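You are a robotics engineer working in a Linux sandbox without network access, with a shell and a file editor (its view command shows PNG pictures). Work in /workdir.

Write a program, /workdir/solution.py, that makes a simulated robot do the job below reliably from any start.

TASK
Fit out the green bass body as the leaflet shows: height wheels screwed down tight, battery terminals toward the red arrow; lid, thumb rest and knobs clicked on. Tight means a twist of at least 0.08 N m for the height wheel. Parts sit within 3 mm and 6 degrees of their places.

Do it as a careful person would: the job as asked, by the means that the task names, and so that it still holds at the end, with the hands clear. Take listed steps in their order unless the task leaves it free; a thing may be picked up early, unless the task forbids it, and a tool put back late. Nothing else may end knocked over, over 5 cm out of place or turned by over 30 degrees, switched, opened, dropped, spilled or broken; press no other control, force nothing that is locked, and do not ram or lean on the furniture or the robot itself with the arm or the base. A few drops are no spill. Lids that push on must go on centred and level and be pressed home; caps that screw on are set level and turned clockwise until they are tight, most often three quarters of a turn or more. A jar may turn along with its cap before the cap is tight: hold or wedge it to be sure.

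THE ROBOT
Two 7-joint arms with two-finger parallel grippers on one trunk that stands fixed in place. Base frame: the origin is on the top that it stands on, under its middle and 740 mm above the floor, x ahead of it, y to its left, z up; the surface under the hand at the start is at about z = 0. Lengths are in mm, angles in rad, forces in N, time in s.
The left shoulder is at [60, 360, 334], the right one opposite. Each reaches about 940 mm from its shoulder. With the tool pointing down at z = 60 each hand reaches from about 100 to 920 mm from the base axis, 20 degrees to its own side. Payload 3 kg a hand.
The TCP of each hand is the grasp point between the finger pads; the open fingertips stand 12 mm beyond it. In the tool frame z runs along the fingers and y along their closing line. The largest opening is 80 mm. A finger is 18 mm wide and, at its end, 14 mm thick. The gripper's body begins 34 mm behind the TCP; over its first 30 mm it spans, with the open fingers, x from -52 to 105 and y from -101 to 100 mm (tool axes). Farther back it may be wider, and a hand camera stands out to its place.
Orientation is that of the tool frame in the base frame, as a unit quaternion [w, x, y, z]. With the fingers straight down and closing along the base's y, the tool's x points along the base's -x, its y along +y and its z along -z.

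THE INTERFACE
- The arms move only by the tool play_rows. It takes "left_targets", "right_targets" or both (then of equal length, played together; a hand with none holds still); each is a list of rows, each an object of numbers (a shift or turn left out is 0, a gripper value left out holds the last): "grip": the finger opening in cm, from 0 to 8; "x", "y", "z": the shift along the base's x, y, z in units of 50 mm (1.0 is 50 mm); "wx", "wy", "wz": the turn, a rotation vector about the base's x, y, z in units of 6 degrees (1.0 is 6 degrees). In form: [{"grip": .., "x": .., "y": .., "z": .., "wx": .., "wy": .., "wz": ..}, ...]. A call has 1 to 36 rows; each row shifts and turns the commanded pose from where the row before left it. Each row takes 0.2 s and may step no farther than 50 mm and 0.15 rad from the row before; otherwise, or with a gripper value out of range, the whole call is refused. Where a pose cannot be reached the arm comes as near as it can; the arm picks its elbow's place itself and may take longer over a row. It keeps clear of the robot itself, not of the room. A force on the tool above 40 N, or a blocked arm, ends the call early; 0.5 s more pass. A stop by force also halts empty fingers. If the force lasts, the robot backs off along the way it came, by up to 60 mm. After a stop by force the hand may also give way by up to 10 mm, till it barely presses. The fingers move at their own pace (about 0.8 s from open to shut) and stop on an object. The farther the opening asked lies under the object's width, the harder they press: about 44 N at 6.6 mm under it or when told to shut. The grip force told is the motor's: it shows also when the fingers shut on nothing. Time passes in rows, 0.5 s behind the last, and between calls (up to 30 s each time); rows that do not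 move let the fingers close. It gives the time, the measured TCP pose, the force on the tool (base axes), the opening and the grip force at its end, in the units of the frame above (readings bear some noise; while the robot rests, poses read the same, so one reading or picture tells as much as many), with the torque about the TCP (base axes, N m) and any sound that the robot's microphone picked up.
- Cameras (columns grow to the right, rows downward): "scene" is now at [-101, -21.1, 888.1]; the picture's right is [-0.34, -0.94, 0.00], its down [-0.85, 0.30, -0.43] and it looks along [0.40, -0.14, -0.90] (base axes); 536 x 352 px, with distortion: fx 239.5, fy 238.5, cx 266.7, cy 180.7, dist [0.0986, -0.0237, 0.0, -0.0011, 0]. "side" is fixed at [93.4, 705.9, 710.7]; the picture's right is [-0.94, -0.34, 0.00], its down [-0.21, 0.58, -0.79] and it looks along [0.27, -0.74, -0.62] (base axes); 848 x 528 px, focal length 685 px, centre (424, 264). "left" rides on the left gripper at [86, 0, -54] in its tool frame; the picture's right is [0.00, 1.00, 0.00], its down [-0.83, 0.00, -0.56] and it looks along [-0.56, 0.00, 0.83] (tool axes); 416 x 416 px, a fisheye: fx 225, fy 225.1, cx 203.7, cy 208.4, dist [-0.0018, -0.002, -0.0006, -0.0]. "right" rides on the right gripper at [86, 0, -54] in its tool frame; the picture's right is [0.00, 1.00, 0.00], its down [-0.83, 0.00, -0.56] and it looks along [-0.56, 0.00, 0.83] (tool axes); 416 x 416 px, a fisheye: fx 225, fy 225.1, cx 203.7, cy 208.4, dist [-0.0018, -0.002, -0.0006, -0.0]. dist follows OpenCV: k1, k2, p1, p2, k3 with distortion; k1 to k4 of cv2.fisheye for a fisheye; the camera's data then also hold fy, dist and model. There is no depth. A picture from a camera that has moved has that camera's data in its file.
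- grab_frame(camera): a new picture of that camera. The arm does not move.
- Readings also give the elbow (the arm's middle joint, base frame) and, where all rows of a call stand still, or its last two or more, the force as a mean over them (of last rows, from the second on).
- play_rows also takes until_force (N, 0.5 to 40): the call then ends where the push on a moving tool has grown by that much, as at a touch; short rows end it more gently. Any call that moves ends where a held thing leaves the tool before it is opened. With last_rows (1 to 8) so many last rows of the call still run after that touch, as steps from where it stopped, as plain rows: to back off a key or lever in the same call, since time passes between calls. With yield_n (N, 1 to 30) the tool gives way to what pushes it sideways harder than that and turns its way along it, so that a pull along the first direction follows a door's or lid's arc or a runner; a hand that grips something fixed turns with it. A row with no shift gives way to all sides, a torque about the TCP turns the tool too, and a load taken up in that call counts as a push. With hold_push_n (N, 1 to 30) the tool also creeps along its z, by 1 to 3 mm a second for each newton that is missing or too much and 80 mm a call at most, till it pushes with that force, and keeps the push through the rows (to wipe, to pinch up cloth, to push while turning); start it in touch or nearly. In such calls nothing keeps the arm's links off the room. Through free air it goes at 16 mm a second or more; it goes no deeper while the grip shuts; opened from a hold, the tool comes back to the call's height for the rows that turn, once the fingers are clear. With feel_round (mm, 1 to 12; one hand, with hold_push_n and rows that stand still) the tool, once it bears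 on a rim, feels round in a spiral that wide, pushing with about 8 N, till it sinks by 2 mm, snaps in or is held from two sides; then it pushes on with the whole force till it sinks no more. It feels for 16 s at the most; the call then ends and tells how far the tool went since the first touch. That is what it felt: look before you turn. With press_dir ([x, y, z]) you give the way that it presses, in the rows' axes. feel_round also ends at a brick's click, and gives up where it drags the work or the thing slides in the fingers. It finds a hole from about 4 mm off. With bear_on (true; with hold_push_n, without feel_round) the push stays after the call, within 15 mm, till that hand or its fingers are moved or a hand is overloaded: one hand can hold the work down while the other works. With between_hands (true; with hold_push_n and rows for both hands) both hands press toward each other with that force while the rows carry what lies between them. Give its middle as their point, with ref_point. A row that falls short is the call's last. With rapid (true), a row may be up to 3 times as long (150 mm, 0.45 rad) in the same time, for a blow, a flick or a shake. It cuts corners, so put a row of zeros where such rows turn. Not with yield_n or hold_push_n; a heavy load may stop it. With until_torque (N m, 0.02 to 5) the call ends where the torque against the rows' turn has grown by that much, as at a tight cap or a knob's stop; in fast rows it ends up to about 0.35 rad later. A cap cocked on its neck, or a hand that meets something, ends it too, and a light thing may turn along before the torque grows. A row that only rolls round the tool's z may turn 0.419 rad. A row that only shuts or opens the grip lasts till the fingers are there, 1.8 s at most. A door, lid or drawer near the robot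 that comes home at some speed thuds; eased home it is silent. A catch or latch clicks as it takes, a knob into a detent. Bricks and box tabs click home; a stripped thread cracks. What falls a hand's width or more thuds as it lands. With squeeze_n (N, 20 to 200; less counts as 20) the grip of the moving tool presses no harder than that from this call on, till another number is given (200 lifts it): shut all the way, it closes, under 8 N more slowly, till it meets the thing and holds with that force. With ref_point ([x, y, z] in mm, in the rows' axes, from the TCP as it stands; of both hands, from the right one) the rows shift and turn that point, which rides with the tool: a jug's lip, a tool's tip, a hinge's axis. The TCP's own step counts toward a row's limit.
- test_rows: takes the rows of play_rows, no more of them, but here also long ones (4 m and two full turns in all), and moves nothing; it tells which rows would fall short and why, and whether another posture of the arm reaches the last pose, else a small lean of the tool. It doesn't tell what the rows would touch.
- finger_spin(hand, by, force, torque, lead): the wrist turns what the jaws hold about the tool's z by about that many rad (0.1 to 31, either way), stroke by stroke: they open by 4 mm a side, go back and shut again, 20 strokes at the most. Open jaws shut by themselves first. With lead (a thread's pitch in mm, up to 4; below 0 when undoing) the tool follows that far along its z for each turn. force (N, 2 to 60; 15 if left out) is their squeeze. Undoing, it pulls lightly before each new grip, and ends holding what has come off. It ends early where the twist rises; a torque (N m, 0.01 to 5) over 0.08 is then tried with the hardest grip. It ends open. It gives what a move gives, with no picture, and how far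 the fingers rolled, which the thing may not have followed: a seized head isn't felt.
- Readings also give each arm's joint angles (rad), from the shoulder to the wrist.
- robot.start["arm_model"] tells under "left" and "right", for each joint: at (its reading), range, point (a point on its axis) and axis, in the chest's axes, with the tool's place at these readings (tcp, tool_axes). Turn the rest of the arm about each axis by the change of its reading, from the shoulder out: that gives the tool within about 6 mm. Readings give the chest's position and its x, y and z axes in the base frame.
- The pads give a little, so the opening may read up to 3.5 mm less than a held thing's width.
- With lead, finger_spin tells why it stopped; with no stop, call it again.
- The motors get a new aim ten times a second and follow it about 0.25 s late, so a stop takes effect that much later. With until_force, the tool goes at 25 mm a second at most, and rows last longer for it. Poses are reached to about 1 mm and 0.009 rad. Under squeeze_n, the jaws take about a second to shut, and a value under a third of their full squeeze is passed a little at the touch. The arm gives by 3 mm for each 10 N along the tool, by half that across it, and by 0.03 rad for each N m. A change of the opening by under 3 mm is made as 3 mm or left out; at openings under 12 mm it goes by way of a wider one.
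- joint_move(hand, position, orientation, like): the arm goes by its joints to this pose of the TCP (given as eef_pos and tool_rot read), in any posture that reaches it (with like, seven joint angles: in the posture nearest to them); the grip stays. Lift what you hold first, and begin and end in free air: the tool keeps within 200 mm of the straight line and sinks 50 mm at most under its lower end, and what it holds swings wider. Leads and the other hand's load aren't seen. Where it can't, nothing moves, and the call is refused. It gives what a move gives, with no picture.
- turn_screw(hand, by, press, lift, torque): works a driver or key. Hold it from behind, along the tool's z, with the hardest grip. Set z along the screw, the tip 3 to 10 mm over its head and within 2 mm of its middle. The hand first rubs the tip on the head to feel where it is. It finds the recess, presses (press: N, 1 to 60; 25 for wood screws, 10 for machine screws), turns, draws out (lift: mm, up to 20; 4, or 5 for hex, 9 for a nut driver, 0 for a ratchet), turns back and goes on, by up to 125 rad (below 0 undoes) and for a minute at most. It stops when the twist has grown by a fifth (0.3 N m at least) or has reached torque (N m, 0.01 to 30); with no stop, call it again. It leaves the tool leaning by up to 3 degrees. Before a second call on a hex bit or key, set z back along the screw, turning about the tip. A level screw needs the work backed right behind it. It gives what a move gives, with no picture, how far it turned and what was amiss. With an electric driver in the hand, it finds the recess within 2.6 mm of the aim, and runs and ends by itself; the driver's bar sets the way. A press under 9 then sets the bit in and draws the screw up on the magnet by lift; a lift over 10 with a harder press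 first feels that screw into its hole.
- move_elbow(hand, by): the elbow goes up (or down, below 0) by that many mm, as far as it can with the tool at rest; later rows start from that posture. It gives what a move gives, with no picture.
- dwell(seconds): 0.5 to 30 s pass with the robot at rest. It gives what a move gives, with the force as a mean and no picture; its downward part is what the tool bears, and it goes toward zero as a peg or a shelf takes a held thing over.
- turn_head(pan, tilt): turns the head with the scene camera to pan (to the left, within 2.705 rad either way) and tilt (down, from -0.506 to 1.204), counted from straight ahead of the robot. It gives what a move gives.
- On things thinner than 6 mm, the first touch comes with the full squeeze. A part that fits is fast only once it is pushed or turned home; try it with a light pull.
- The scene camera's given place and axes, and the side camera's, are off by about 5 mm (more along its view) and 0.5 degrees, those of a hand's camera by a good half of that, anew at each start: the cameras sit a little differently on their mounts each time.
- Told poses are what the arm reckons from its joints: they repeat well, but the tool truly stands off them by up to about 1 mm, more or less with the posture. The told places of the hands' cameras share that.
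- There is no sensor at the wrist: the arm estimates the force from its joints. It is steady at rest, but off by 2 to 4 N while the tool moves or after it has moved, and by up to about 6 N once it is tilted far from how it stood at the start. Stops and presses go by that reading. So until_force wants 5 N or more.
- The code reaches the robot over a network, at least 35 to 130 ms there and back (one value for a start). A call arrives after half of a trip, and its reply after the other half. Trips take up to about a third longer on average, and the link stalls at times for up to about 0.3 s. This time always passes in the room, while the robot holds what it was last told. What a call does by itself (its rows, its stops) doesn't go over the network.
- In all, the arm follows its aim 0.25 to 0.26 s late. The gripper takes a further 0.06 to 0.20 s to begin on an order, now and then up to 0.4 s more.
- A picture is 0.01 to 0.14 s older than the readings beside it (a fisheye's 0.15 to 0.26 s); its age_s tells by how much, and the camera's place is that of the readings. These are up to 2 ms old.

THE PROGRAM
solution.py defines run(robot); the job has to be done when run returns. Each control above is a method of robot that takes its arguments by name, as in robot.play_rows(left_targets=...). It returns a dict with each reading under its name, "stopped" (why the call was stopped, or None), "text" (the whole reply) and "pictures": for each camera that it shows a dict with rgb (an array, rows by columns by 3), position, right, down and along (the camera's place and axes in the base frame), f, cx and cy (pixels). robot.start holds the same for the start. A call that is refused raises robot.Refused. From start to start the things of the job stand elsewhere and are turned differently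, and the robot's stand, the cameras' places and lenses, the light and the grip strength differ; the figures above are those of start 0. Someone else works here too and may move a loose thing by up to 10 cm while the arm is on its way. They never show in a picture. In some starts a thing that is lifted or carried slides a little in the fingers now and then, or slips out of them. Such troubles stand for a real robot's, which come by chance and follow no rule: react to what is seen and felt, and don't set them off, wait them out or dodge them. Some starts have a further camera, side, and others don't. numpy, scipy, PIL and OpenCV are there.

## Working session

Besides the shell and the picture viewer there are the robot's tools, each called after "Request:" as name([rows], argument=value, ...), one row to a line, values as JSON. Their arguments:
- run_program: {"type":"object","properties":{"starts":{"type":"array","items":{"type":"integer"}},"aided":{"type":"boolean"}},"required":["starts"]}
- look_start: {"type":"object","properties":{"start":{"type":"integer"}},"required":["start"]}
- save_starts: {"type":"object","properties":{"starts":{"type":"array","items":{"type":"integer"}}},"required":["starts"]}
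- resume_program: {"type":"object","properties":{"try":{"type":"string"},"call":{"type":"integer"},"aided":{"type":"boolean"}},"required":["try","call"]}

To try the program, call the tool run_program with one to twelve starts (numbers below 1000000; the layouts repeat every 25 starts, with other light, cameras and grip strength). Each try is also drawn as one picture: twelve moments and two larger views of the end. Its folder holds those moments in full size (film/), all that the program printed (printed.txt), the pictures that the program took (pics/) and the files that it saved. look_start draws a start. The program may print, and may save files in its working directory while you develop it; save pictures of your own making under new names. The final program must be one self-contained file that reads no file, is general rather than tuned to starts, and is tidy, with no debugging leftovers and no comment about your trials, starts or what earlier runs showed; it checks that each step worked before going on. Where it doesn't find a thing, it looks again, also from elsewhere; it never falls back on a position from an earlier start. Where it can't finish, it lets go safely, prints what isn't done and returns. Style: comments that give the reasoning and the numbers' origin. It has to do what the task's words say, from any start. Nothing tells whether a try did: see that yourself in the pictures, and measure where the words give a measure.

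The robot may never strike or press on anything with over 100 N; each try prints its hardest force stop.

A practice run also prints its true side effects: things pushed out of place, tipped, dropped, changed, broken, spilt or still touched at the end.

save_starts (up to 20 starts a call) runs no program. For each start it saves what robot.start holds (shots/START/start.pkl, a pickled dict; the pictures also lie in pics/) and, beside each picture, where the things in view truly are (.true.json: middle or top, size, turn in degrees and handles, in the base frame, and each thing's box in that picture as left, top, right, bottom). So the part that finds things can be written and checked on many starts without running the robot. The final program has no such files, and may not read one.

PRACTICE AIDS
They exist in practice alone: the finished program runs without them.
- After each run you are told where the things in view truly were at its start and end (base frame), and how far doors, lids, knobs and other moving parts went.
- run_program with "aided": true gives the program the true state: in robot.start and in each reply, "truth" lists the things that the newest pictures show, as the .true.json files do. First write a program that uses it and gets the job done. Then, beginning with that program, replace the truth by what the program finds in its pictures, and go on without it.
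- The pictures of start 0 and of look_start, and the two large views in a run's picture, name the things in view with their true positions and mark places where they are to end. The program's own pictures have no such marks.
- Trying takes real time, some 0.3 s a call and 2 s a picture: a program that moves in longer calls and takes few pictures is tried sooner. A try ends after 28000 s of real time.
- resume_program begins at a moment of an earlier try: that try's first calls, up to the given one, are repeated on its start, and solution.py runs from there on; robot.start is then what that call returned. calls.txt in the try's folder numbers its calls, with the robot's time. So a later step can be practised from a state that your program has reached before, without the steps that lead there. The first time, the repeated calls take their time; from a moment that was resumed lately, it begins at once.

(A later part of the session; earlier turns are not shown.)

```bash
cd /workdir/dev; ls; wc -l src/*.py; cat build.sh; cat src/00_head.py src/10_base.py src/15_parts.py
```

```text
__pycache__
bodyfit.npy
bodyfit.py
build.sh
data.py
devtail.py
edge.py
geo.py
harness.py
kin.py
mot.py
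offline.py
phys.py
rough.py
rs.py
showfit.py
showsurvey.py
sol.py
src
sumry.sh
    10 src/00_head.py
   273 src/10_base.py
   123 src/15_parts.py
   120 src/20_room.py
   193 src/30_fit.py
   161 src/35_find.py
   318 src/40_move.py
   222 src/45_holds.py
   154 src/50_survey.py
   470 src/60_job.py
  2044 total
#!/bin/bash
# sol.py: the program with dev hooks; "./build.sh run [extra.py]" also makes it the solution
cd /workdir/dev; cat src/*.py devtail.py > sol.py
if [ "$1" = run ]; then cat sol.py $2 > ../solution.py; fi
from copy import copy
from functools import cached_property
from itertools import islice, product

import cv2
import numpy as np
from scipy import fft
from scipy.sparse.csgraph import dijkstra
from scipy.spatial.distance import cdist
from scipy.spatial.transform import Rotation

HANDS = ("left", "right")
OTHER = {"left": "right", "right": "left"}
UP = np.array([0.0, 0.0, 1.0])


class Trouble(Exception):
    """A step did not work out; the text says which and how."""


class NoWay(Trouble):
    """An arm can't get to a pose; nothing has been touched."""


# ---------------------------------------------------------------- frames

def dot(a, b):
    return (a * b).sum(-1)


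def length(a):
    return np.sqrt(dot(a, a))


def unit(a):
    return a / np.maximum(length(a), 1e-9)[..., None]


def wrap(degrees, period=360.0):
    return (degrees + period / 2) % period - period / 2


def frame(place=(0, 0, 0), axes=None):
    F = np.eye(4)
    F[:3, 3] = place
    if axes is not None:
        F[:3, :3] = axes
    return F


def inverse(F):
    return frame(-F[:3, :3].T @ F[:3, 3], F[:3, :3].T)


def carry(F, points):
    """Points of the frame F, in the frame that F is given in."""
    return np.asarray(points, float) @ F[:3, :3].T + F[:3, 3]


def turn(axis, degrees):
    return Rotation.from_euler(axis, degrees, degrees=True).as_matrix()


def lying(x, y, z, yaw=0.0):
    """The frame of a thing that lies level."""
    return frame((x, y, z), turn("z", yaw))


def yaw_of(F):
    """The heading of a level thing, or of a tool that points down."""
    return np.degrees(np.arctan2(-F[0, 1], F[1, 1]))


def tool_at(place, yaw, lean=0.0, roll=0.0):
    """A tool pose. The fingers point down and the camera looks toward yaw. lean swings the
    fingertips that way, about the closing line, which lowers the camera; roll tips that line."""
    return frame(place, turn("z", yaw) @ turn("y", -lean) @ turn("x", roll) @ np.diag([-1.0, 1, -1]))


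def shifted(F, by):
    return frame(F[:3, 3] + by, F[:3, :3])


def alike(F, G, mm, degrees):
    """Whether two level frames differ by less than this shift and this turn."""
    return length((F - G)[:3, 3]) < mm and abs(yaw_of(inverse(F) @ G)) < degrees


def corner_gap(a, b):
    """The distance from the solid behind two faces that meet squarely, given the distances from these."""
    return np.hypot(np.maximum(a, 0), np.maximum(b, 0)) + np.minimum(np.maximum(a, b), 0)


def box_gap(points, low, high):
    over = np.maximum(np.asarray(low, float) - points, points - np.asarray(high, float))
    return length(np.maximum(over, 0)) + np.minimum(over.max(-1), 0)


def carry_all(frames, points):
    return np.einsum("nij,mj->nmi", frames[:, :3, :3], points) + frames[:, None, :3, 3]


def nudged(F, step):
    """F after a shift (mm) and a turn (rad) in its own axes."""
    return F @ frame(step[:3], Rotation.from_rotvec(step[3:]).as_matrix())


# ---------------------------------------------------------------- cameras

# A hand's camera in its tool frame (columns: right, down, along), as the robot's data give it.
MOUNT = frame((86.2, 0, -54.1), np.array([[0, -0.8266, -0.5628], [1, 0, 0], [0, -0.5628, 0.8266]]))
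FREE_VIEW = np.array([0, -np.sin(0.3), np.cos(0.3)])  # the middle of what the fingers leave free of its picture


class Shot:
    """A picture with its lens and with the pose that the robot tells for the camera."""

    def __init__(self, picture, hand=None, opening=80.0):
        self.hand, self.opening, self.screens = hand, opening, []
        self.rgb = np.asarray(picture["rgb"], np.float32)
        self.focal = np.array([picture["f"], picture.get("fy", picture["f"])])
        self.centre = np.array([picture["cx"], picture["cy"]])
        self.dist = np.r_[picture.get("dist", []), np.zeros(5)]
        self.fisheye = picture.get("model") == "fisheye"
        u, _, vt = np.linalg.svd(np.array([picture[k] for k in ("right", "down", "along")], float).T)
        self.pose = frame(picture["position"], u @ vt)
        self.tool = self.pose @ inverse(MOUNT)

    def pixels(self, seen):
        """Where points given in the camera's axes show in the picture."""
        x, y, z = np.moveaxis(seen, -1, 0)
        k = self.dist
        if self.fisheye:
            r = np.hypot(x, y) + 1e-9
            t = np.arctan2(r, z)
            s = t * t
            gain = t * (1 + s * (k[0] + s * (k[1] + s * (k[2] + s * k[3])))) / r
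            a, b = x * gain, y * gain
        else:
            a, b = x / np.maximum(z, 1), y / np.maximum(z, 1)
            s = np.minimum(a * a + b * b, 3)
            gain = 1 + s * (k[0] + s * (k[1] + s * k[4]))
            a, b = (a * gain + 2 * k[2] * a * b + k[3] * (s + 2 * a * a),
                    b * gain + 2 * k[3] * a * b + k[2] * (s + 2 * b * b))
        return np.stack([a, b], -1) * self.focal + self.centre

    def project(self, points):
        return self.pixels(carry(inverse(self.pose), points))

    def colours(self, points):
        return sample(self.rgb, self.project(points))

    @property
    def eye(self):
        return self.pose[:3, 3]

    @property
    def aim(self):
        """The point of the table in the middle of what the fingers leave free."""
        ray = self.pose[:3, :3] @ FREE_VIEW
        return self.eye - ray * self.eye[2] / ray[2]

    def unscreened(self):
        """The same picture, with the held part counted as something to be seen."""
        shot = copy(self)
        shot.screens = []
        shot.clear = clear_pixels(shot)
        return shot

    @cached_property
    def clear(self):
        return clear_pixels(self)

    @cached_property
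    def smooth(self):
        return cv2.GaussianBlur(np.log(self.rgb + 15), (0, 0), 0.7)


def sample(image, uv, method=cv2.INTER_LINEAR):
    grid = uv.astype(np.float32).reshape(-1, uv.shape[-2], 2)
    values = cv2.remap(image, grid, None, method)
    return values.reshape(uv.shape[:-1] + image.shape[2:])


def plane(xs, ys, z):
    """A level grid of points: rows go by x, columns by y."""
    X, Y = np.meshgrid(xs, ys, indexing="ij")
    return np.stack([X, Y, np.full(X.shape, float(z))], -1)


def in_view(seen):
    """Whether points in a hand camera's axes lie in its picture, short of the fingers."""
    r = np.hypot(seen[..., 0], seen[..., 1]) + 1e-9
    angle = np.arctan2(r, seen[..., 2])
    across, along = seen[..., 0] / r * angle, seen[..., 1] / r * angle
    # The frame ends 0.9 rad off the axis, the lens at 1.05, and the fingertips stand 0.24 rad below
    # the axis; each is taken with a margin for the mount's play.
    return (angle < 1.0) & (np.abs(across) < 0.87) & (along > -0.89) & (along < 0.2)


# ---------------------------------------------------------------- the arms' kinematics

# Link lengths and joint ranges as robot.start["arm_model"] gives them. The left arm counts its
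# four rolling joints the other way round.
SHOULDER = {"left": np.array([60.0, 360, 334]), "right": np.array([60.0, -360, 334])}
MIRROR = {"left": np.array([-1.0, 1, -1, 1, -1, 1, -1]), "right": np.ones(7)}
JOINT_MIN = np.array([-2.862, -1.728, -2.862, 0.105, -2.862, -0.576, -3.648])
JOINT_MAX = np.array([2.862, 1.728, 2.862, 3.037, 2.862, 3.124, 2.077])
UPPER_ARM, FOREARM, ELBOW_SET, WRIST_SET, WRIST_TO_TCP = 316.0, 384.0, 82.5, 88.0, 207.0


def spin(v, axis, angle):
    c, s = np.cos(angle)[..., None], np.sin(angle)[..., None]
    return v * c + np.cross(axis, v) * s + axis * dot(axis, v)[..., None] * (1 - c)


def angle_about(a, b, axis):
    return np.arctan2(dot(np.cross(a, b), axis), dot(a, b))


def arm_shape(hand, joints):
    """For rows of joint angles: the tool frames, and the centres of the spheres of ARM_RADII."""
    q = (np.atleast_2d(joints) * MIRROR[hand]).T
    axis2 = np.stack([-np.sin(q[0]), np.cos(q[0]), 0 * q[0]], -1)
    upper = spin(UP + 0 * axis2, axis2, q[1])
    axis4 = spin(axis2, upper, q[2])
    fore = spin(upper, axis4, q[3])
    axis6 = spin(axis4, fore, q[4])
    z = spin(fore, axis6, q[5])
    out = np.cross(z, axis6)
    x = spin(-out, z, q[6])
    shoulder = SHOULDER[hand]
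    elbow = shoulder + UPPER_ARM * upper + ELBOW_SET * np.cross(axis4, upper)
    wrist = elbow - ELBOW_SET * np.cross(axis4, fore) + FOREARM * fore
    flange = wrist + WRIST_SET * out
    tools = np.tile(np.eye(4), (len(z), 1, 1))
    tools[:, :3] = np.stack([x, np.cross(z, x), z, flange + WRIST_TO_TCP * z], -1)
    spheres = [shoulder + 70 * axis2, shoulder - 70 * axis2,
               shoulder + 100 * upper, shoulder + 180 * upper, shoulder + 260 * upper,
               elbow + 55 * axis4, elbow - 55 * axis4, wrist - 320 * fore, wrist - 250 * fore,
               wrist - 180 * fore + 30 * axis6, wrist - 120 * fore + 70 * axis6,
               wrist - 60 * fore + 78 * axis6, wrist + 78 * axis6, wrist + 25 * axis6,
               wrist, flange - 45 * z, flange]
    return tools, np.stack(spheres, 1)


# Spheres that cover the links from the shoulder to the wrist, sized from pictures of the arms.
ARM_RADII = np.array([60, 60, 58, 58, 58, 58, 58, 56, 56, 50, 40, 42, 52, 52, 48, 47, 47.0])
LOWER_ARM = slice(9, None)


def postures(hand, tool, count=120):
    """All joint angles that give this tool pose, for `count` readings of the last joint."""
    x, z = tool[:3, 0], tool[:3, 2]
    q7 = np.linspace(-np.pi, np.pi, count, endpoint=False)
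    out = spin(np.tile(-x, (count, 1)), z, -q7)
    axis6 = np.cross(out, z)
    reach = tool[:3, 3] - WRIST_TO_TCP * z - WRIST_SET * out - SHOULDER[hand]
    span, reach = length(reach), unit(reach)
    a, b = np.hypot(UPPER_ARM, ELBOW_SET), np.hypot(FOREARM, ELBOW_SET)
    kink_a, kink_b = np.arctan(ELBOW_SET / UPPER_ARM), np.arctan(ELBOW_SET / FOREARM)
    found = []
    with np.errstate(invalid="ignore", divide="ignore"):
        # The triangle of shoulder, elbow and wrist gives the elbow's bend and the angle between
        # the forearm and the line of reach. The forearm also stands square to the sixth axis.
        q4 = np.pi - np.arccos((a * a + b * b - span ** 2) / (2 * a * b)) + kink_a + kink_b
        cone = np.arccos((b * b + span ** 2 - a * a) / (2 * b * span)) + kink_b
        side = np.cross(axis6, reach)
        swing = np.arccos(np.cos(cone) / length(side))
        side = unit(side)
        for way in (1, -1):
            fore = spin(np.cross(side, axis6), axis6, way * swing)
            axis4 = unit(np.cross(reach, fore))
            upper = spin(fore, axis4, -q4)
            for over in (1, -1):
                q1 = np.arctan2(over * upper[:, 1], over * upper[:, 0])
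                axis2 = np.stack([-np.sin(q1), np.cos(q1), 0 * q1], -1)
                found.append(np.stack([q1, over * np.arccos(np.clip(upper[:, 2], -1, 1)),
                                       angle_about(axis2, axis4, upper), q4, angle_about(axis4, axis6, fore),
                                       angle_about(fore, z, axis6), q7], -1))
        q = np.concatenate(found) * MIRROR[hand]
        q[:, 6] -= 2 * np.pi * (q[:, 6] > JOINT_MAX[6])
        return q[((q > JOINT_MIN + 0.04) & (q < JOINT_MAX - 0.04)).all(1)]


# ---------------------------------------------------------------- the parts and their seats

def rim(x, y, z, a, b, r, step=2.0):
    """Samples round a level a by b rectangle with corner radius r: point, tangent, outward normal."""
    half, samples = np.array([a / 2 - r, b / 2 - r, 0]), []
    for quarter, corner in enumerate(((1, 1, 0), (-1, 1, 0), (-1, -1, 0), (1, -1, 0))):
        count = int(round(2.4 * r / step))
        for part in (np.arange(count) + 0.5) / max(count, 1):
            normal = turn("z", 90 * (quarter + part))[:, 0]
            samples.append((half * corner + r * normal, np.cross(UP, normal), normal))
        normal, side = turn("z", 90 * (quarter + 1))[:, 0], 2 * half[quarter % 2]
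        count = int(round(side / step))
        for part in (np.arange(count) + 0.5) / max(count, 1) - 0.5:
            tangent = np.cross(UP, normal)
            samples.append((normal * [a / 2, b / 2, 0] + part * side * tangent, tangent, normal))
    samples = np.array(samples)
    samples[:, 0] += (x, y, z)
    return samples


def solid(a, b, r, levels, x=0.0, y=0.0):
    """The corners of a convex solid: a rounded rectangle, drawn in by `inset` at each height."""
    steps = np.radians(np.linspace(0, 90, 7 if r > 2.5 else 3))
    corners = []
    for z, inset in levels:
        radius = max(r - inset, 0.05)
        for sx, sy in ((1, 1), (-1, 1), (-1, -1), (1, -1)):
            corners += [(x + sx * (a / 2 - inset - radius + radius * np.cos(t)),
                         y + sy * (b / 2 - inset - radius + radius * np.sin(t)), z) for t in steps]
    return np.array(corners)


class Kind:
    """A sort of part. Its frame lies under its middle, with y along the line that the jaws close on.

    `levels` shape its solid and `marks` are the rims on its top. `colour` is the log ratio of its
    top to the wood round it (brightness, red to green, blue to green) and `spread` how far that
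    varies with the light. `grip` is the TCP's height over its underside, chosen so that the
    fingertips stay clear of the table and, at its seat, of what lies beside it."""

    def __init__(self, name, count, size, radius, levels, marks, colour, spread, grip):
        self.name, self.count, self.size, self.radius = name, count, np.array(size, float), radius
        self.colour, self.spread, self.grip = np.array(colour), np.array(spread), grip
        self.height = self.size[2]
        self.round = 2 * radius >= size[0]
        self.corners = solid(size[0], size[1], radius, levels)
        self.marks = np.concatenate([np.zeros((0, 3, 3))] + [rim(*mark) for mark in marks])
        self.shoulder = max(z for z, inset in levels if inset == 0)
        self.brim = rim(0, 0, self.shoulder, size[0], size[1], radius)
        self.top = np.concatenate([self.brim, self.marks])


# Sizes and colours were measured with the hand cameras.
POCKETS = (-28.5, -9.5, 9.5, 28.5)
PAD = Kind("pad", 2, (82, 32, 11), 1.5, ((0, 0), (10.5, 0), (11, 0.5)), (),
           (0.44, -0.11, 0), (0.12, 0.03, 0.05), 16)
PICKUP = Kind("pickup", 2, (88.2, 37.7, 20), 4.5, ((0, 0), (19, 0), (19.5, 0.5)),
              [(x, y, 20, 7.5, 7.5, 3.75) for x in POCKETS for y in (-8, 8)],
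              (-0.95, -0.11, 0.24), (0.45, 0.05, 0.09), 22)
WHEEL = Kind("height wheel", 2, (22.4, 22.4, 8), 11.2, ((0, 0), (7.5, 0), (8, 0.5)), [(0, 0, 8, 6.5, 6.5, 3.25)],
             (0.33, -0.12, 0.22), (0.28, 0.045, 0.07), 13.5)
BRIDGE = Kind("bridge", 1, (112, 26, 11), 6.5, ((0, 0), (10.5, 0), (11, 0.5)),
              [(x, 0, 11, 6.6, 6.6, 3.3) for x in (-46, 46)] + [(x, 0, 11, 13.8, 16.8, 0.5) for x in POCKETS],
              (0.12, -0.1, 0.19), (0.33, 0.05, 0.08), 15)
SADDLE = Kind("saddle", 4, (13, 15.7, 15), 0.5, ((0, 0), (14.5, 0), (15, 0.5)), [(0, 0, 15, 1.9, 15, 0.1)],
              (0.14, 0.03, -0.35), (0.33, 0.09, 0.19), 19.5)
THUMB_REST = Kind("thumb rest", 1, (64, 15, 15.5), 4, ((0, 0), (15, 0), (15.5, 0.4)), (),
                  (-0.88, 0.28, 0.07), (0.27, 0.12, 0.11), 15)
TAILPIECE = Kind("tailpiece", 1, (98.4, 19, 14), 8, ((0, 0), (12.8, 0), (14, 1.2)),
                 [(x, 0, 14, 8.5, 8.5, 4.25) for x in (-39, 39)], (0.16, 0.06, -0.45), (0.32, 0.08, 0.17), 14.5)
BATTERY = Kind("battery", 1, (45, 26, 17), 2, ((0, 0), (15.5, 0), (17, 0.7)), (),
               (-0.17, -0.55, -0.03), (0.2, 0.27, 0.11), 20.5)
LID = Kind("lid", 1, (66, 38, 14), 1.3, ((0, 1), (1.5, 0), (3, 0), (3.5, 0.5)), (), (-1.3, -0.14, 0.3), (0.35, 0.04, 0.07), 17)
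KNOB = (2, (19.4, 19.4, 18), 9.7, ((0, 0), (15, 0), (17, 3), (18, 7)), [(0, 0, 15, 19.4, 19.4, 9.7)])
BLACK_KNOB = Kind("black knob", *KNOB, (-1.65, -0.09, 0.25), (0.33, 0.065, 0.11), 15.5)
CHROME_KNOB = Kind("chrome knob", *KNOB, (0.2, -0.07, 0.1), (0.17, 0.035, 0.05), 15.5)
KINDS = (PAD, PICKUP, WHEEL, BRIDGE, SADDLE, THUMB_REST, TAILPIECE, BATTERY, LID, BLACK_KNOB, CHROME_KNOB)


class Thing:
    """One part and where it is. While it is held, `in_hand` is its frame in the tool's; once it is
    fitted, `seat` is its frame in the body's."""

    def __init__(self, kind, pose):
        self.kind, self.pose, self.in_hand, self.seat = kind, pose, None, None
        self.moves = 0  # how often it has been set down

    @property
    def place(self):
        return self.pose[:3, 3]

    def gap(self, points):
        a, b, height = self.kind.size
        p, r = carry(inverse(self.pose), points), self.kind.radius
        beside = corner_gap(np.abs(p[..., 0]) - a / 2 + r, np.abs(p[..., 1]) - b / 2 + r) - r
        return corner_gap(beside, p[..., 2] - height)

    def footprint(self):
        a, b, _ = self.kind.size
        return carry(self.pose, np.vstack([rim(0, 0, 2, a, b, self.kind.radius, 4)[:, 0], (0, 0, 2)]))

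    def spheres(self):
        a, b, _ = self.kind.size
        floor = [(x, y, 3) for x in np.linspace(3 - a / 2, a / 2 - 3, int(a / 12) + 2) for y in (3 - b / 2, b / 2 - 3)]
        return np.c_[carry(self.in_hand, floor), np.full(len(floor), 3.0)]


# The bass body, measured with the hand cameras. Its frame has the origin on the table under the
# middle between the pickup cavities, x toward the leaflet and y toward the tail.
# Cavities: x, y and size. Pins: x, y, diameter and height.
BODY_TOP = 45.0
BODY_OUTLINE = ((-153, 95), (-146, 140), (-123, 180), (-85, 207), (-30, 214), (30, 214), (85, 207), (123, 180),
                (146, 140), (153, 95), (143, 45), (117, -10), (116, -45), (134, -110), (133, -180), (110, -228),
                (80, -228), (30, -186), (-95, -188), (-120, -175), (-128, -130), (-114, -45), (-117, -10), (-143, 45))
CAVITIES = ((0, 51, 90.0, 39.1), (0, -51, 90.0, 39.1), (104.1, 104, 28.2, 56.5))
NECK_POCKET = (0, -146.1, 60.6, 70.3)
POSTS = ((46, 121.1, 6, 22), (-46, 121.1, 6, 22))
STUDS = ((39, 177.3, 7.5, 15), (-39, 177.3, 7.5, 15))
THUMB_PINS = ((78, 19, 4.3, 8), (78, -21, 4.3, 8))
SHAFTS = ((-98, 157, 5.8, 12.7), (-120, 114, 5.8, 12.7), (-116, 67, 5.8, 12.7), (-95, 24, 5.8, 12.7))
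PINS = POSTS + STUDS + THUMB_PINS + SHAFTS
```

```bash
cd /workdir/dev; cat src/20_room.py src/30_fit.py
```

```text
# ---------------------------------------------------------------- the room

# The body is fixed to the bench, so the walls and the leaflet are measured in its frame too.
BACK_WALL, RIGHT_WALL, LEFT_EDGE, FRONT_EDGE = 375.0, -628.0, 625.0, -440.0
MAT = (163.0, 241.0)
LEAFLET_FOOT, LEAFLET_TOP, LEAFLET_HALF = np.array([175.0, 0, 0]), np.array([322.0, 0, 267]), 208.0
TIP = 12.0  # the fingertips stand this far beyond the TCP

# Spheres (x, y, z, radius in the tool frame) over the gripper's body, its plug, camera and wrist.
PALM = np.array([(x, y, z, 11) for x in (-10, 10) for y in np.linspace(-91, 91, 11) for z in (-45, -90)]
                + [(x, y, -67, 11) for x in (-10, 10) for y in (-91, 91)]
                + [(-49, y, z, 5) for y in (-14, 0, 14) for z in (-49, -64, -78)]
                + [(93, 0, -66, 21), (62, 0, -80, 9), (0, 0, -135, 46), (0, 0, -170, 46)]
                + [(0, y, -130, 24) for y in (-78, -50, 50, 78)])


def hand_spheres(opening):
    """The palm and the fingers, which are 18 mm wide, 14 mm thick at the end and thicker from 16 mm up."""
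    section = ((3, 9), (11, 9), (3, -3), (11, -3), (17, -13), (23, -24))
    return np.vstack([PALM, [(x, side * (opening / 2 + y), z, 3)
                             for side in (1, -1) for x in (-6, 0, 6) for y, z in section]])


HAND_OPEN = hand_spheres(80)


def rod_gap(points, start, end, radius):
    start, span = np.asarray(start, float), np.subtract(end, start)
    along = np.clip(dot(points - start, span) / dot(span, span), 0, 1)
    return length(points - start - along[..., None] * span) - radius


def pin_gap(points, x, y, diameter, height):
    """The distance from one of the body's pins, for points in the body's frame."""
    return corner_gap(length(points[..., :2] - (x, y)) - diameter / 2, points[..., 2] - BODY_TOP - height)


def outline_distances(reach=600):
    """A map of the distance from the body's outline, a cell to the millimetre; below 0 inside."""
    inside = np.zeros((2 * reach + 1,) * 2, np.uint8)
    cv2.fillPoly(inside, [np.array(BODY_OUTLINE, np.int32)[:, ::-1] + reach], 1)
    return cv2.distanceTransform(1 - inside, cv2.DIST_L2, 0) - cv2.distanceTransform(inside, cv2.DIST_L2, 0)


BESIDE_BODY = outline_distances()


def beside_body(points):
    """The level distance from the body's outline, for points in the body's frame."""
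    reach = len(BESIDE_BODY) // 2
    cells = np.clip(np.round(points[..., :2]).astype(int), -reach, reach) + reach
    return BESIDE_BODY[cells[..., 0], cells[..., 1]]


class Room:
    """What the arms have to keep clear of. Each `gap` is a distance, and below 0 inside."""

    def __init__(self):
        self.body = None
        self.leaflet = np.array([-1, 1]) * (LEAFLET_HALF + 60)  # its two sides; till it is seen, all it may take up
        self.things = []

    def furniture_gap(self, points):
        """The distance from the walls, the leaflet, the bass body and the next bench's clutter."""
        p = carry(inverse(self.body), points)
        x, y, z = np.moveaxis(p, -1, 0)
        slope = unit(LEAFLET_TOP - LEAFLET_FOOT)
        face = np.maximum(z * slope[0] - (x - LEAFLET_FOOT[0]) * slope[2], z - LEAFLET_TOP[2])
        leaflet = corner_gap(face, np.maximum(self.leaflet[0] - y, y - self.leaflet[1]))
        return np.minimum.reduce([BACK_WALL - x, y - RIGHT_WALL, leaflet, corner_gap(beside_body(p), z - BODY_TOP),
                                  box_gap(p, (-900, 740, -50), (900, 2000, 160))])

    def fittings_gap(self, points):
        """The distance from all the space that the body's pins and fitted parts may take up."""
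        return box_gap(carry(inverse(self.body), points), (-133, -73, 0), (124, 190, BODY_TOP + 29))

    @staticmethod
    def stand_gap(points):
        """The distance from the robot's fixed parts: the camera post and the arms' bases with their plates."""
        p = np.array(points, float)
        p[..., 1] = np.abs(p[..., 1])
        return np.minimum.reduce([corner_gap(length(p[..., :2]) - 53, p[..., 2] - 45), rod_gap(p, (0, 0, 0), (0, 0, 60), 42),
                                  box_gap(p, (-130, -25, 82), (73, 25, 113)),
                                  rod_gap(p, (-8, 0, 110), (-100, 0, 888), 28),
                                  rod_gap(p, (60, 360, -50), (60, 360, 90), 82),
                                  rod_gap(p, (60, 360, 90), (60, 360, 334), 58),
                                  box_gap(p, (-95, 265, -50), (80, 455, 22)),
                                  box_gap(p, (-90, 285, -50), (50, 435, 100))])

    def things_gap(self, points, but=()):
        """The distance from the parts and from the body's pins."""
        flat = points.reshape(-1, 3)
        low, high = flat.min(0) - 100, flat.max(0) + 100
        gaps = [np.full(points.shape[:-1], 100.0)]
        gaps += [thing.gap(points) for thing in self.things if thing not in but and thing.in_hand is None
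                 and box_gap(thing.place, low, high) < 0]
        pins = [pin for pin in PINS if box_gap(carry(self.body, (*pin[:2], BODY_TOP)), low, high) < 0]
        if pins:
            on_body = carry(inverse(self.body), points)
            gaps += [pin_gap(on_body, *pin) for pin in pins]
        return np.minimum.reduce(gaps)

    def sight(self, eye, points, spheres):
        """Whether neither furniture nor the robot's stand nor these spheres hide points from the eye."""
        rays = eye - points
        stations = points[..., None, :] + np.linspace(0.02, 0.8, 16)[:, None] * rays[..., None, :]
        free = np.minimum(self.furniture_gap(stations), self.stand_gap(stations)).min(-1) > 0
        for centre, radius in zip(*spheres):
            along = np.clip(dot(centre - points, rays) / dot(rays, rays), 0, 1)
            free &= length(points + along[..., None] * rays - centre) > radius + 8
        return free

    def open_table(self, points):
        """Whether points lie over bare table: off the mat, the leaflet, the robot and the edges."""
        x, y, _ = np.moveaxis(carry(inverse(self.body), points), -1, 0)
        return ((x < BACK_WALL - 6) & (x > FRONT_EDGE) & (y > RIGHT_WALL + 6) & (y < LEFT_EDGE - 8)
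                & ((np.abs(x) > MAT[0]) | (np.abs(y) > MAT[1])) & (self.stand_gap(points * [1, 1, 0]) > 6)
                & ((x < MAT[0]) | (y < self.leaflet[0]) | (y > self.leaflet[1])))


# ---------------------------------------------------------------- fitting models to edges

def contour(eye, corners):
    """The corners of a convex solid that make up its outline from the eye, in their order."""
    rays = corners - eye
    ahead = unit(rays.mean(0))
    across = unit(np.cross(ahead, (0.31, 0.95, 0.02)))
    flat = rays @ np.array([across, np.cross(ahead, across)]).T / np.maximum(rays @ ahead, 1)[:, None]
    return corners[cv2.convexHull((1000 * flat).astype(np.float32), returnPoints=False)[:, 0]]


def silhouette(eye, corners, step=2.0):
    """Samples along that outline: point, tangent, outward normal."""
    chain = contour(eye, corners)
    links = np.roll(chain, -1, 0) - chain
    # Links are counted by the length that they show, so those that point at the eye get no samples.
    ends = np.cumsum(length(np.cross(links, unit(chain - eye))))
    at = np.arange(step / 2, ends[-1], step)
    k = np.searchsorted(ends, at)
    points = chain[k] + links[k] * (1 - (ends[k] - at) / np.diff(ends, prepend=0)[k])[:, None]
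    normals = unit(np.cross(links[k], points - eye))
    normals *= np.sign(dot(normals, points - corners.mean(0)))[:, None]
    return np.stack([points, unit(links[k]), normals], 1)


def fingers(shot):
    """Both fingers as convex solids: the pad's end, and the carrier that flares out above it."""
    half = shot.opening / 2
    sections = (((0, 13.5, 12), (0, 15, -8)), ((9, 15, -5), (14, 26, -22), (12, 26, -40)))
    return [carry(shot.tool, [(x, side * (half + y), z) for *ys, z in section for y in ys for x in (-9.5, 9.5)])
            for section in sections for side in (1, -1)]


def clear_pixels(shot, solids=(), margin=2):
    """Where a hand camera's picture shows the room: inside the lens, and off the hand and the solids."""
    rows, columns = np.indices(shot.rgb.shape[:2])
    a, b = (columns - shot.centre[0]) / shot.focal[0], (rows - shot.centre[1]) / shot.focal[1]
    # The lens ends 1.05 rad off its axis. The gripper's body hides what lies below an arc that is
    # 0.74 rad from the axis in the middle; the mount's play moves that by up to 0.04 rad.
    clear = ((np.hypot(a, b) < 1.03) & (b < 0.69 - 0.26 * a * a)).astype(np.uint8)
    for corners in fingers(shot) + shot.screens + list(solids):
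        outline = shot.project(silhouette(shot.eye, corners, 3)[:, 0])
        cv2.fillPoly(clear, [np.round(outline * 8).astype(np.int32)], 0, shift=3)
    return cv2.erode(clear, np.ones((2 * margin + 1,) * 2, np.uint8), borderValue=0)


def in_picture(shot, pose, edges):
    """Pixels of edge samples, the edges' normals there, and how a step of the pose moves them."""
    view = inverse(shot.pose) @ pose
    points, tangents, normals = np.moveaxis(edges, 1, 0)
    uv = shot.pixels(carry(view, points))
    rate = np.stack([shot.pixels(carry(view, points + 0.01 * axis)) - uv for axis in np.eye(3)], 1) / 0.01
    along = unit(np.einsum("ni,nij->nj", tangents, rate))
    across = along[:, ::-1] * [1, -1]
    slope = np.einsum("nij,nj->ni", rate, across)
    sign = np.where(dot(slope, normals) < 0, -1, 1)[:, None]
    return uv, across * sign, np.c_[slope, np.cross(points, slope)] * sign


def find_edges(image, uv, across, reach):
    """The offset and strength of the best edge near each pixel. In a one-channel image only steps
    upward count, in a coloured one all."""
    at = np.arange(-reach - 1.5, reach + 1.51, 0.5)
    line = uv[:, None] + at[:, None] * across[:, None]
    aside = across[:, None, ::-1] * [0.8, -0.8]
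    profile = sum(sample(image, line + k * aside, cv2.INTER_CUBIC) for k in (-1, 0, 1)) / 3
    step = (profile[:, 3:] + profile[:, 2:-1] - profile[:, 1:-2] - profile[:, :-3]) / 2
    step, at = (length(step) if step.ndim == 3 else step), (at[3:] + at[:-3]) / 2
    peaks = step[:, 1:-1] * ((step[:, 1:-1] >= step[:, 2:]) & (step[:, 1:-1] > step[:, :-2]))
    k, i = (peaks * np.exp(-(at[1:-1] / reach) ** 2)).argmax(1) + 1, np.arange(len(uv))
    before, top, after = step[i, k - 1], step[i, k], step[i, k + 1]
    offset = at[k] + np.clip(0.25 * (before - after) / np.minimum(before - 2 * top + after, -1e-6), -0.5, 0.5)
    return offset, np.maximum(peaks[i, k - 1], 0)


def measure(shot, image, clear, pose, edges, reach):
    """For the edge samples that show: their points, Jacobian, offsets (px) and trust (0 to 1)."""
    uv, across, jacobian = in_picture(shot, pose, edges)
    shown = sample(clear, uv, cv2.INTER_NEAREST) > 0
    if not shown.any():
        return np.zeros((0, 3)), np.zeros((0, 6)), np.zeros(0), np.zeros(0)
    offset, strength = find_edges(image, uv[shown], across[shown], reach)
    # The pictures' grain makes steps of 2 to 3 grey levels.
    full = 5 if image.ndim == 2 else 12
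    trust = np.minimum(strength / full, 1) ** 2 * np.maximum(1 - (offset / max(0.8 * reach, 1.3)) ** 2, 0) ** 2
    return edges[shown, 0], jacobian[shown], offset, trust


EDGE_NOISE = 0.35  # px, the scatter of the edges round a fitted model


def body_edges(eye):
    """The rims of the cavities and the outlines of the pins and nuts, all with green on their outer side."""
    edges = [BODY_RIMS]
    for corners in BODY_PINS:
        outline = silhouette(eye, corners, 1.5)
        # A pin's foot lies in its own shadow.
        edges.append(outline[outline[:, 0, 2] > BODY_TOP + 4])
    for nut, shaft in zip(NUTS, SHAFTS):
        outline = silhouette(eye, nut, 1.0)
        rays = unit(eye - outline[:, 0])
        sight = outline[:, None, 0] + np.arange(0, 25, 2.0)[:, None] * rays[:, None]
        edges.append(outline[pin_gap(sight, *shaft).min(1) > 0.8])
    return np.concatenate(edges)


BODY_RIMS = np.concatenate([rim(x, y, BODY_TOP, a, b, 4, 2.5) for x, y, a, b in CAVITIES + (NECK_POCKET,)])
BODY_RIMS = BODY_RIMS[BODY_RIMS[:, 0, 1] > -160]
BODY_PINS = [solid(d, d, d / 2, ((BODY_TOP, 0), (BODY_TOP + h, 0)), x, y) for x, y, d, h in POSTS + STUDS + THUMB_PINS]
# From above, a shaft lies within the outline of its nut, which is 12 mm across the flats.
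NUTS = [np.array([turn("z", 60 * k)[:, 0] * 6.93 + (x, y, BODY_TOP + z) for k in range(6) for z in (0, 2)])
        for x, y, _, _ in SHAFTS]


def greenness(shot):
    return shot.rgb[..., 1] - shot.rgb[..., 0]


def calibrate(shots, body):
    """Finds the body, and how the camera really sits on its hand, from views of it from all sides."""
    mount, drift = MOUNT, np.zeros(12)
    # What is known beforehand: the body lies level and 45 mm high, the mount is right to 3 mm and 0.4 degrees.
    doubt = np.array([20, 20, 0.3, 1e-3, 1e-3, 0.05, 4, 4, 4, 0.01, 0.01, 0.01])
    masks = [clear_pixels(shot, margin=8) for shot in shots]
    for reach in (14, 12, 8, 6, 4, 3, 2, 2):
        normal, pull, trusts = np.diag(doubt ** -2.0), -drift / doubt ** 2, []
        for shot, clear in zip(shots, masks):
            shot.pose = shot.tool @ mount
            camera = inverse(body) @ shot.pose
            _, jacobian, offset, trust = measure(shot, greenness(shot), clear, body, body_edges(camera[:3, 3]), reach)
            axes, shift, twist = camera[:3, :3], jacobian[:, :3], jacobian[:, 3:]
            jacobian = np.c_[jacobian, -shift @ axes, (np.cross(camera[:3, 3], shift) - twist) @ axes]
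            # The edges of one view share the arm's error, so ten of them count as one.
            weighted = jacobian.T * trust / (10 * EDGE_NOISE ** 2)
            normal, pull = normal + weighted @ jacobian, pull + weighted @ offset
            trusts.append(trust)
        step = np.linalg.solve(normal, pull)
        body, mount, drift = nudged(body, step[:6]), nudged(mount, step[6:]), drift + step
    return body, mount, min(trust.mean() for trust in trusts)


def refine(shots, pose, edges_of, doubt, reaches, image_of, solids=(), weight_of=None):
    """Fits a pose to the edges in some pictures. Gives it with the share of the edges that was found."""
    doubt, drift = np.array(doubt, float), np.zeros(6)
    views = [(shot, image_of(shot), clear_pixels(shot, solids) if len(solids) else shot.clear) for shot in shots]
    for reach in reaches:
        normal, pull, found, count = np.diag(doubt ** -2.0), -drift / doubt ** 2, 0.0, 8.0
        for shot, image, clear in views:
            points, jacobian, offset, trust = measure(shot, image, clear, pose,
                                                      edges_of(carry(inverse(pose), shot.eye)), reach)
            weight = np.ones(len(points)) if weight_of is None else weight_of(points)
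            weighted = jacobian.T * trust * weight / (3 * EDGE_NOISE ** 2)
            normal, pull = normal + weighted @ jacobian, pull + weighted @ offset
            found, count = found + trust @ weight, count + weight.sum()
        step = np.linalg.solve(normal, pull)
        pose, drift = nudged(pose, step), drift + step
    return pose, found / count


def part_edges(kind, eye):
    return np.concatenate([silhouette(eye, kind.corners, 1.5 if kind.size[0] < 30 else 2.5), kind.marks])


LEVEL = (3, 3, 1e-3, 1e-3, 1e-3, 0.15)  # a part that rests on a known surface can only shift and turn


def fit_part(shots, kind, pose, doubt=LEVEL, reaches=(5, 4, 3, 2, 2), solids=()):
    doubt = np.r_[doubt[:5], 1e-3 if kind.round else doubt[5]]
    return refine(shots, pose, lambda eye: part_edges(kind, eye), doubt, reaches, lambda shot: shot.rgb, solids)


def fit_body(shots, body, spot, solids):
    """The body's frame, trued up on the edges round one spot of it."""
    return refine(shots, body, body_edges, (3, 3, 0.3, 1e-3, 1e-3, 0.01), (8, 6, 4, 3, 2, 2), greenness, solids,
                  lambda points: 1 / (1 + (length(points[:, :2] - spot[:2]) / 50) ** 2) ** 2)


def fit_held(shot, kind, in_hand, doubt, reaches):
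    """Fits a part that shows between the fingers. Gives its frame in the tool's, and the share found."""
    pose, share = refine([shot], shot.tool @ in_hand, lambda eye: np.concatenate([part_edges(kind, eye), kind.brim]),
                         (*doubt, 1e-3, 1e-3, 1e-3 if kind.round else 0.01), reaches, lambda shot: shot.rgb)
    return inverse(shot.tool) @ pose, share


def slide_in_hand(shot, kind, seen):
    """How far a held part has slid down since it showed at `seen` in the tool's frame."""
    fits = [fit_held(shot, kind, seen @ lying(0, 0, -by), (0.05, 0.3, 0.5), (2, 2)) for by in np.arange(0, 8, 0.75)]
    now, share = max(fits, key=lambda fit: fit[1])
    slide = -(inverse(seen) @ now)[2, 3]
    # Edges behind the part make up a little of the share, and the light moves its own by up to 1 mm.
    return slide if share > fits[0][1] + 0.08 and slide > 1.2 else 0.0
```

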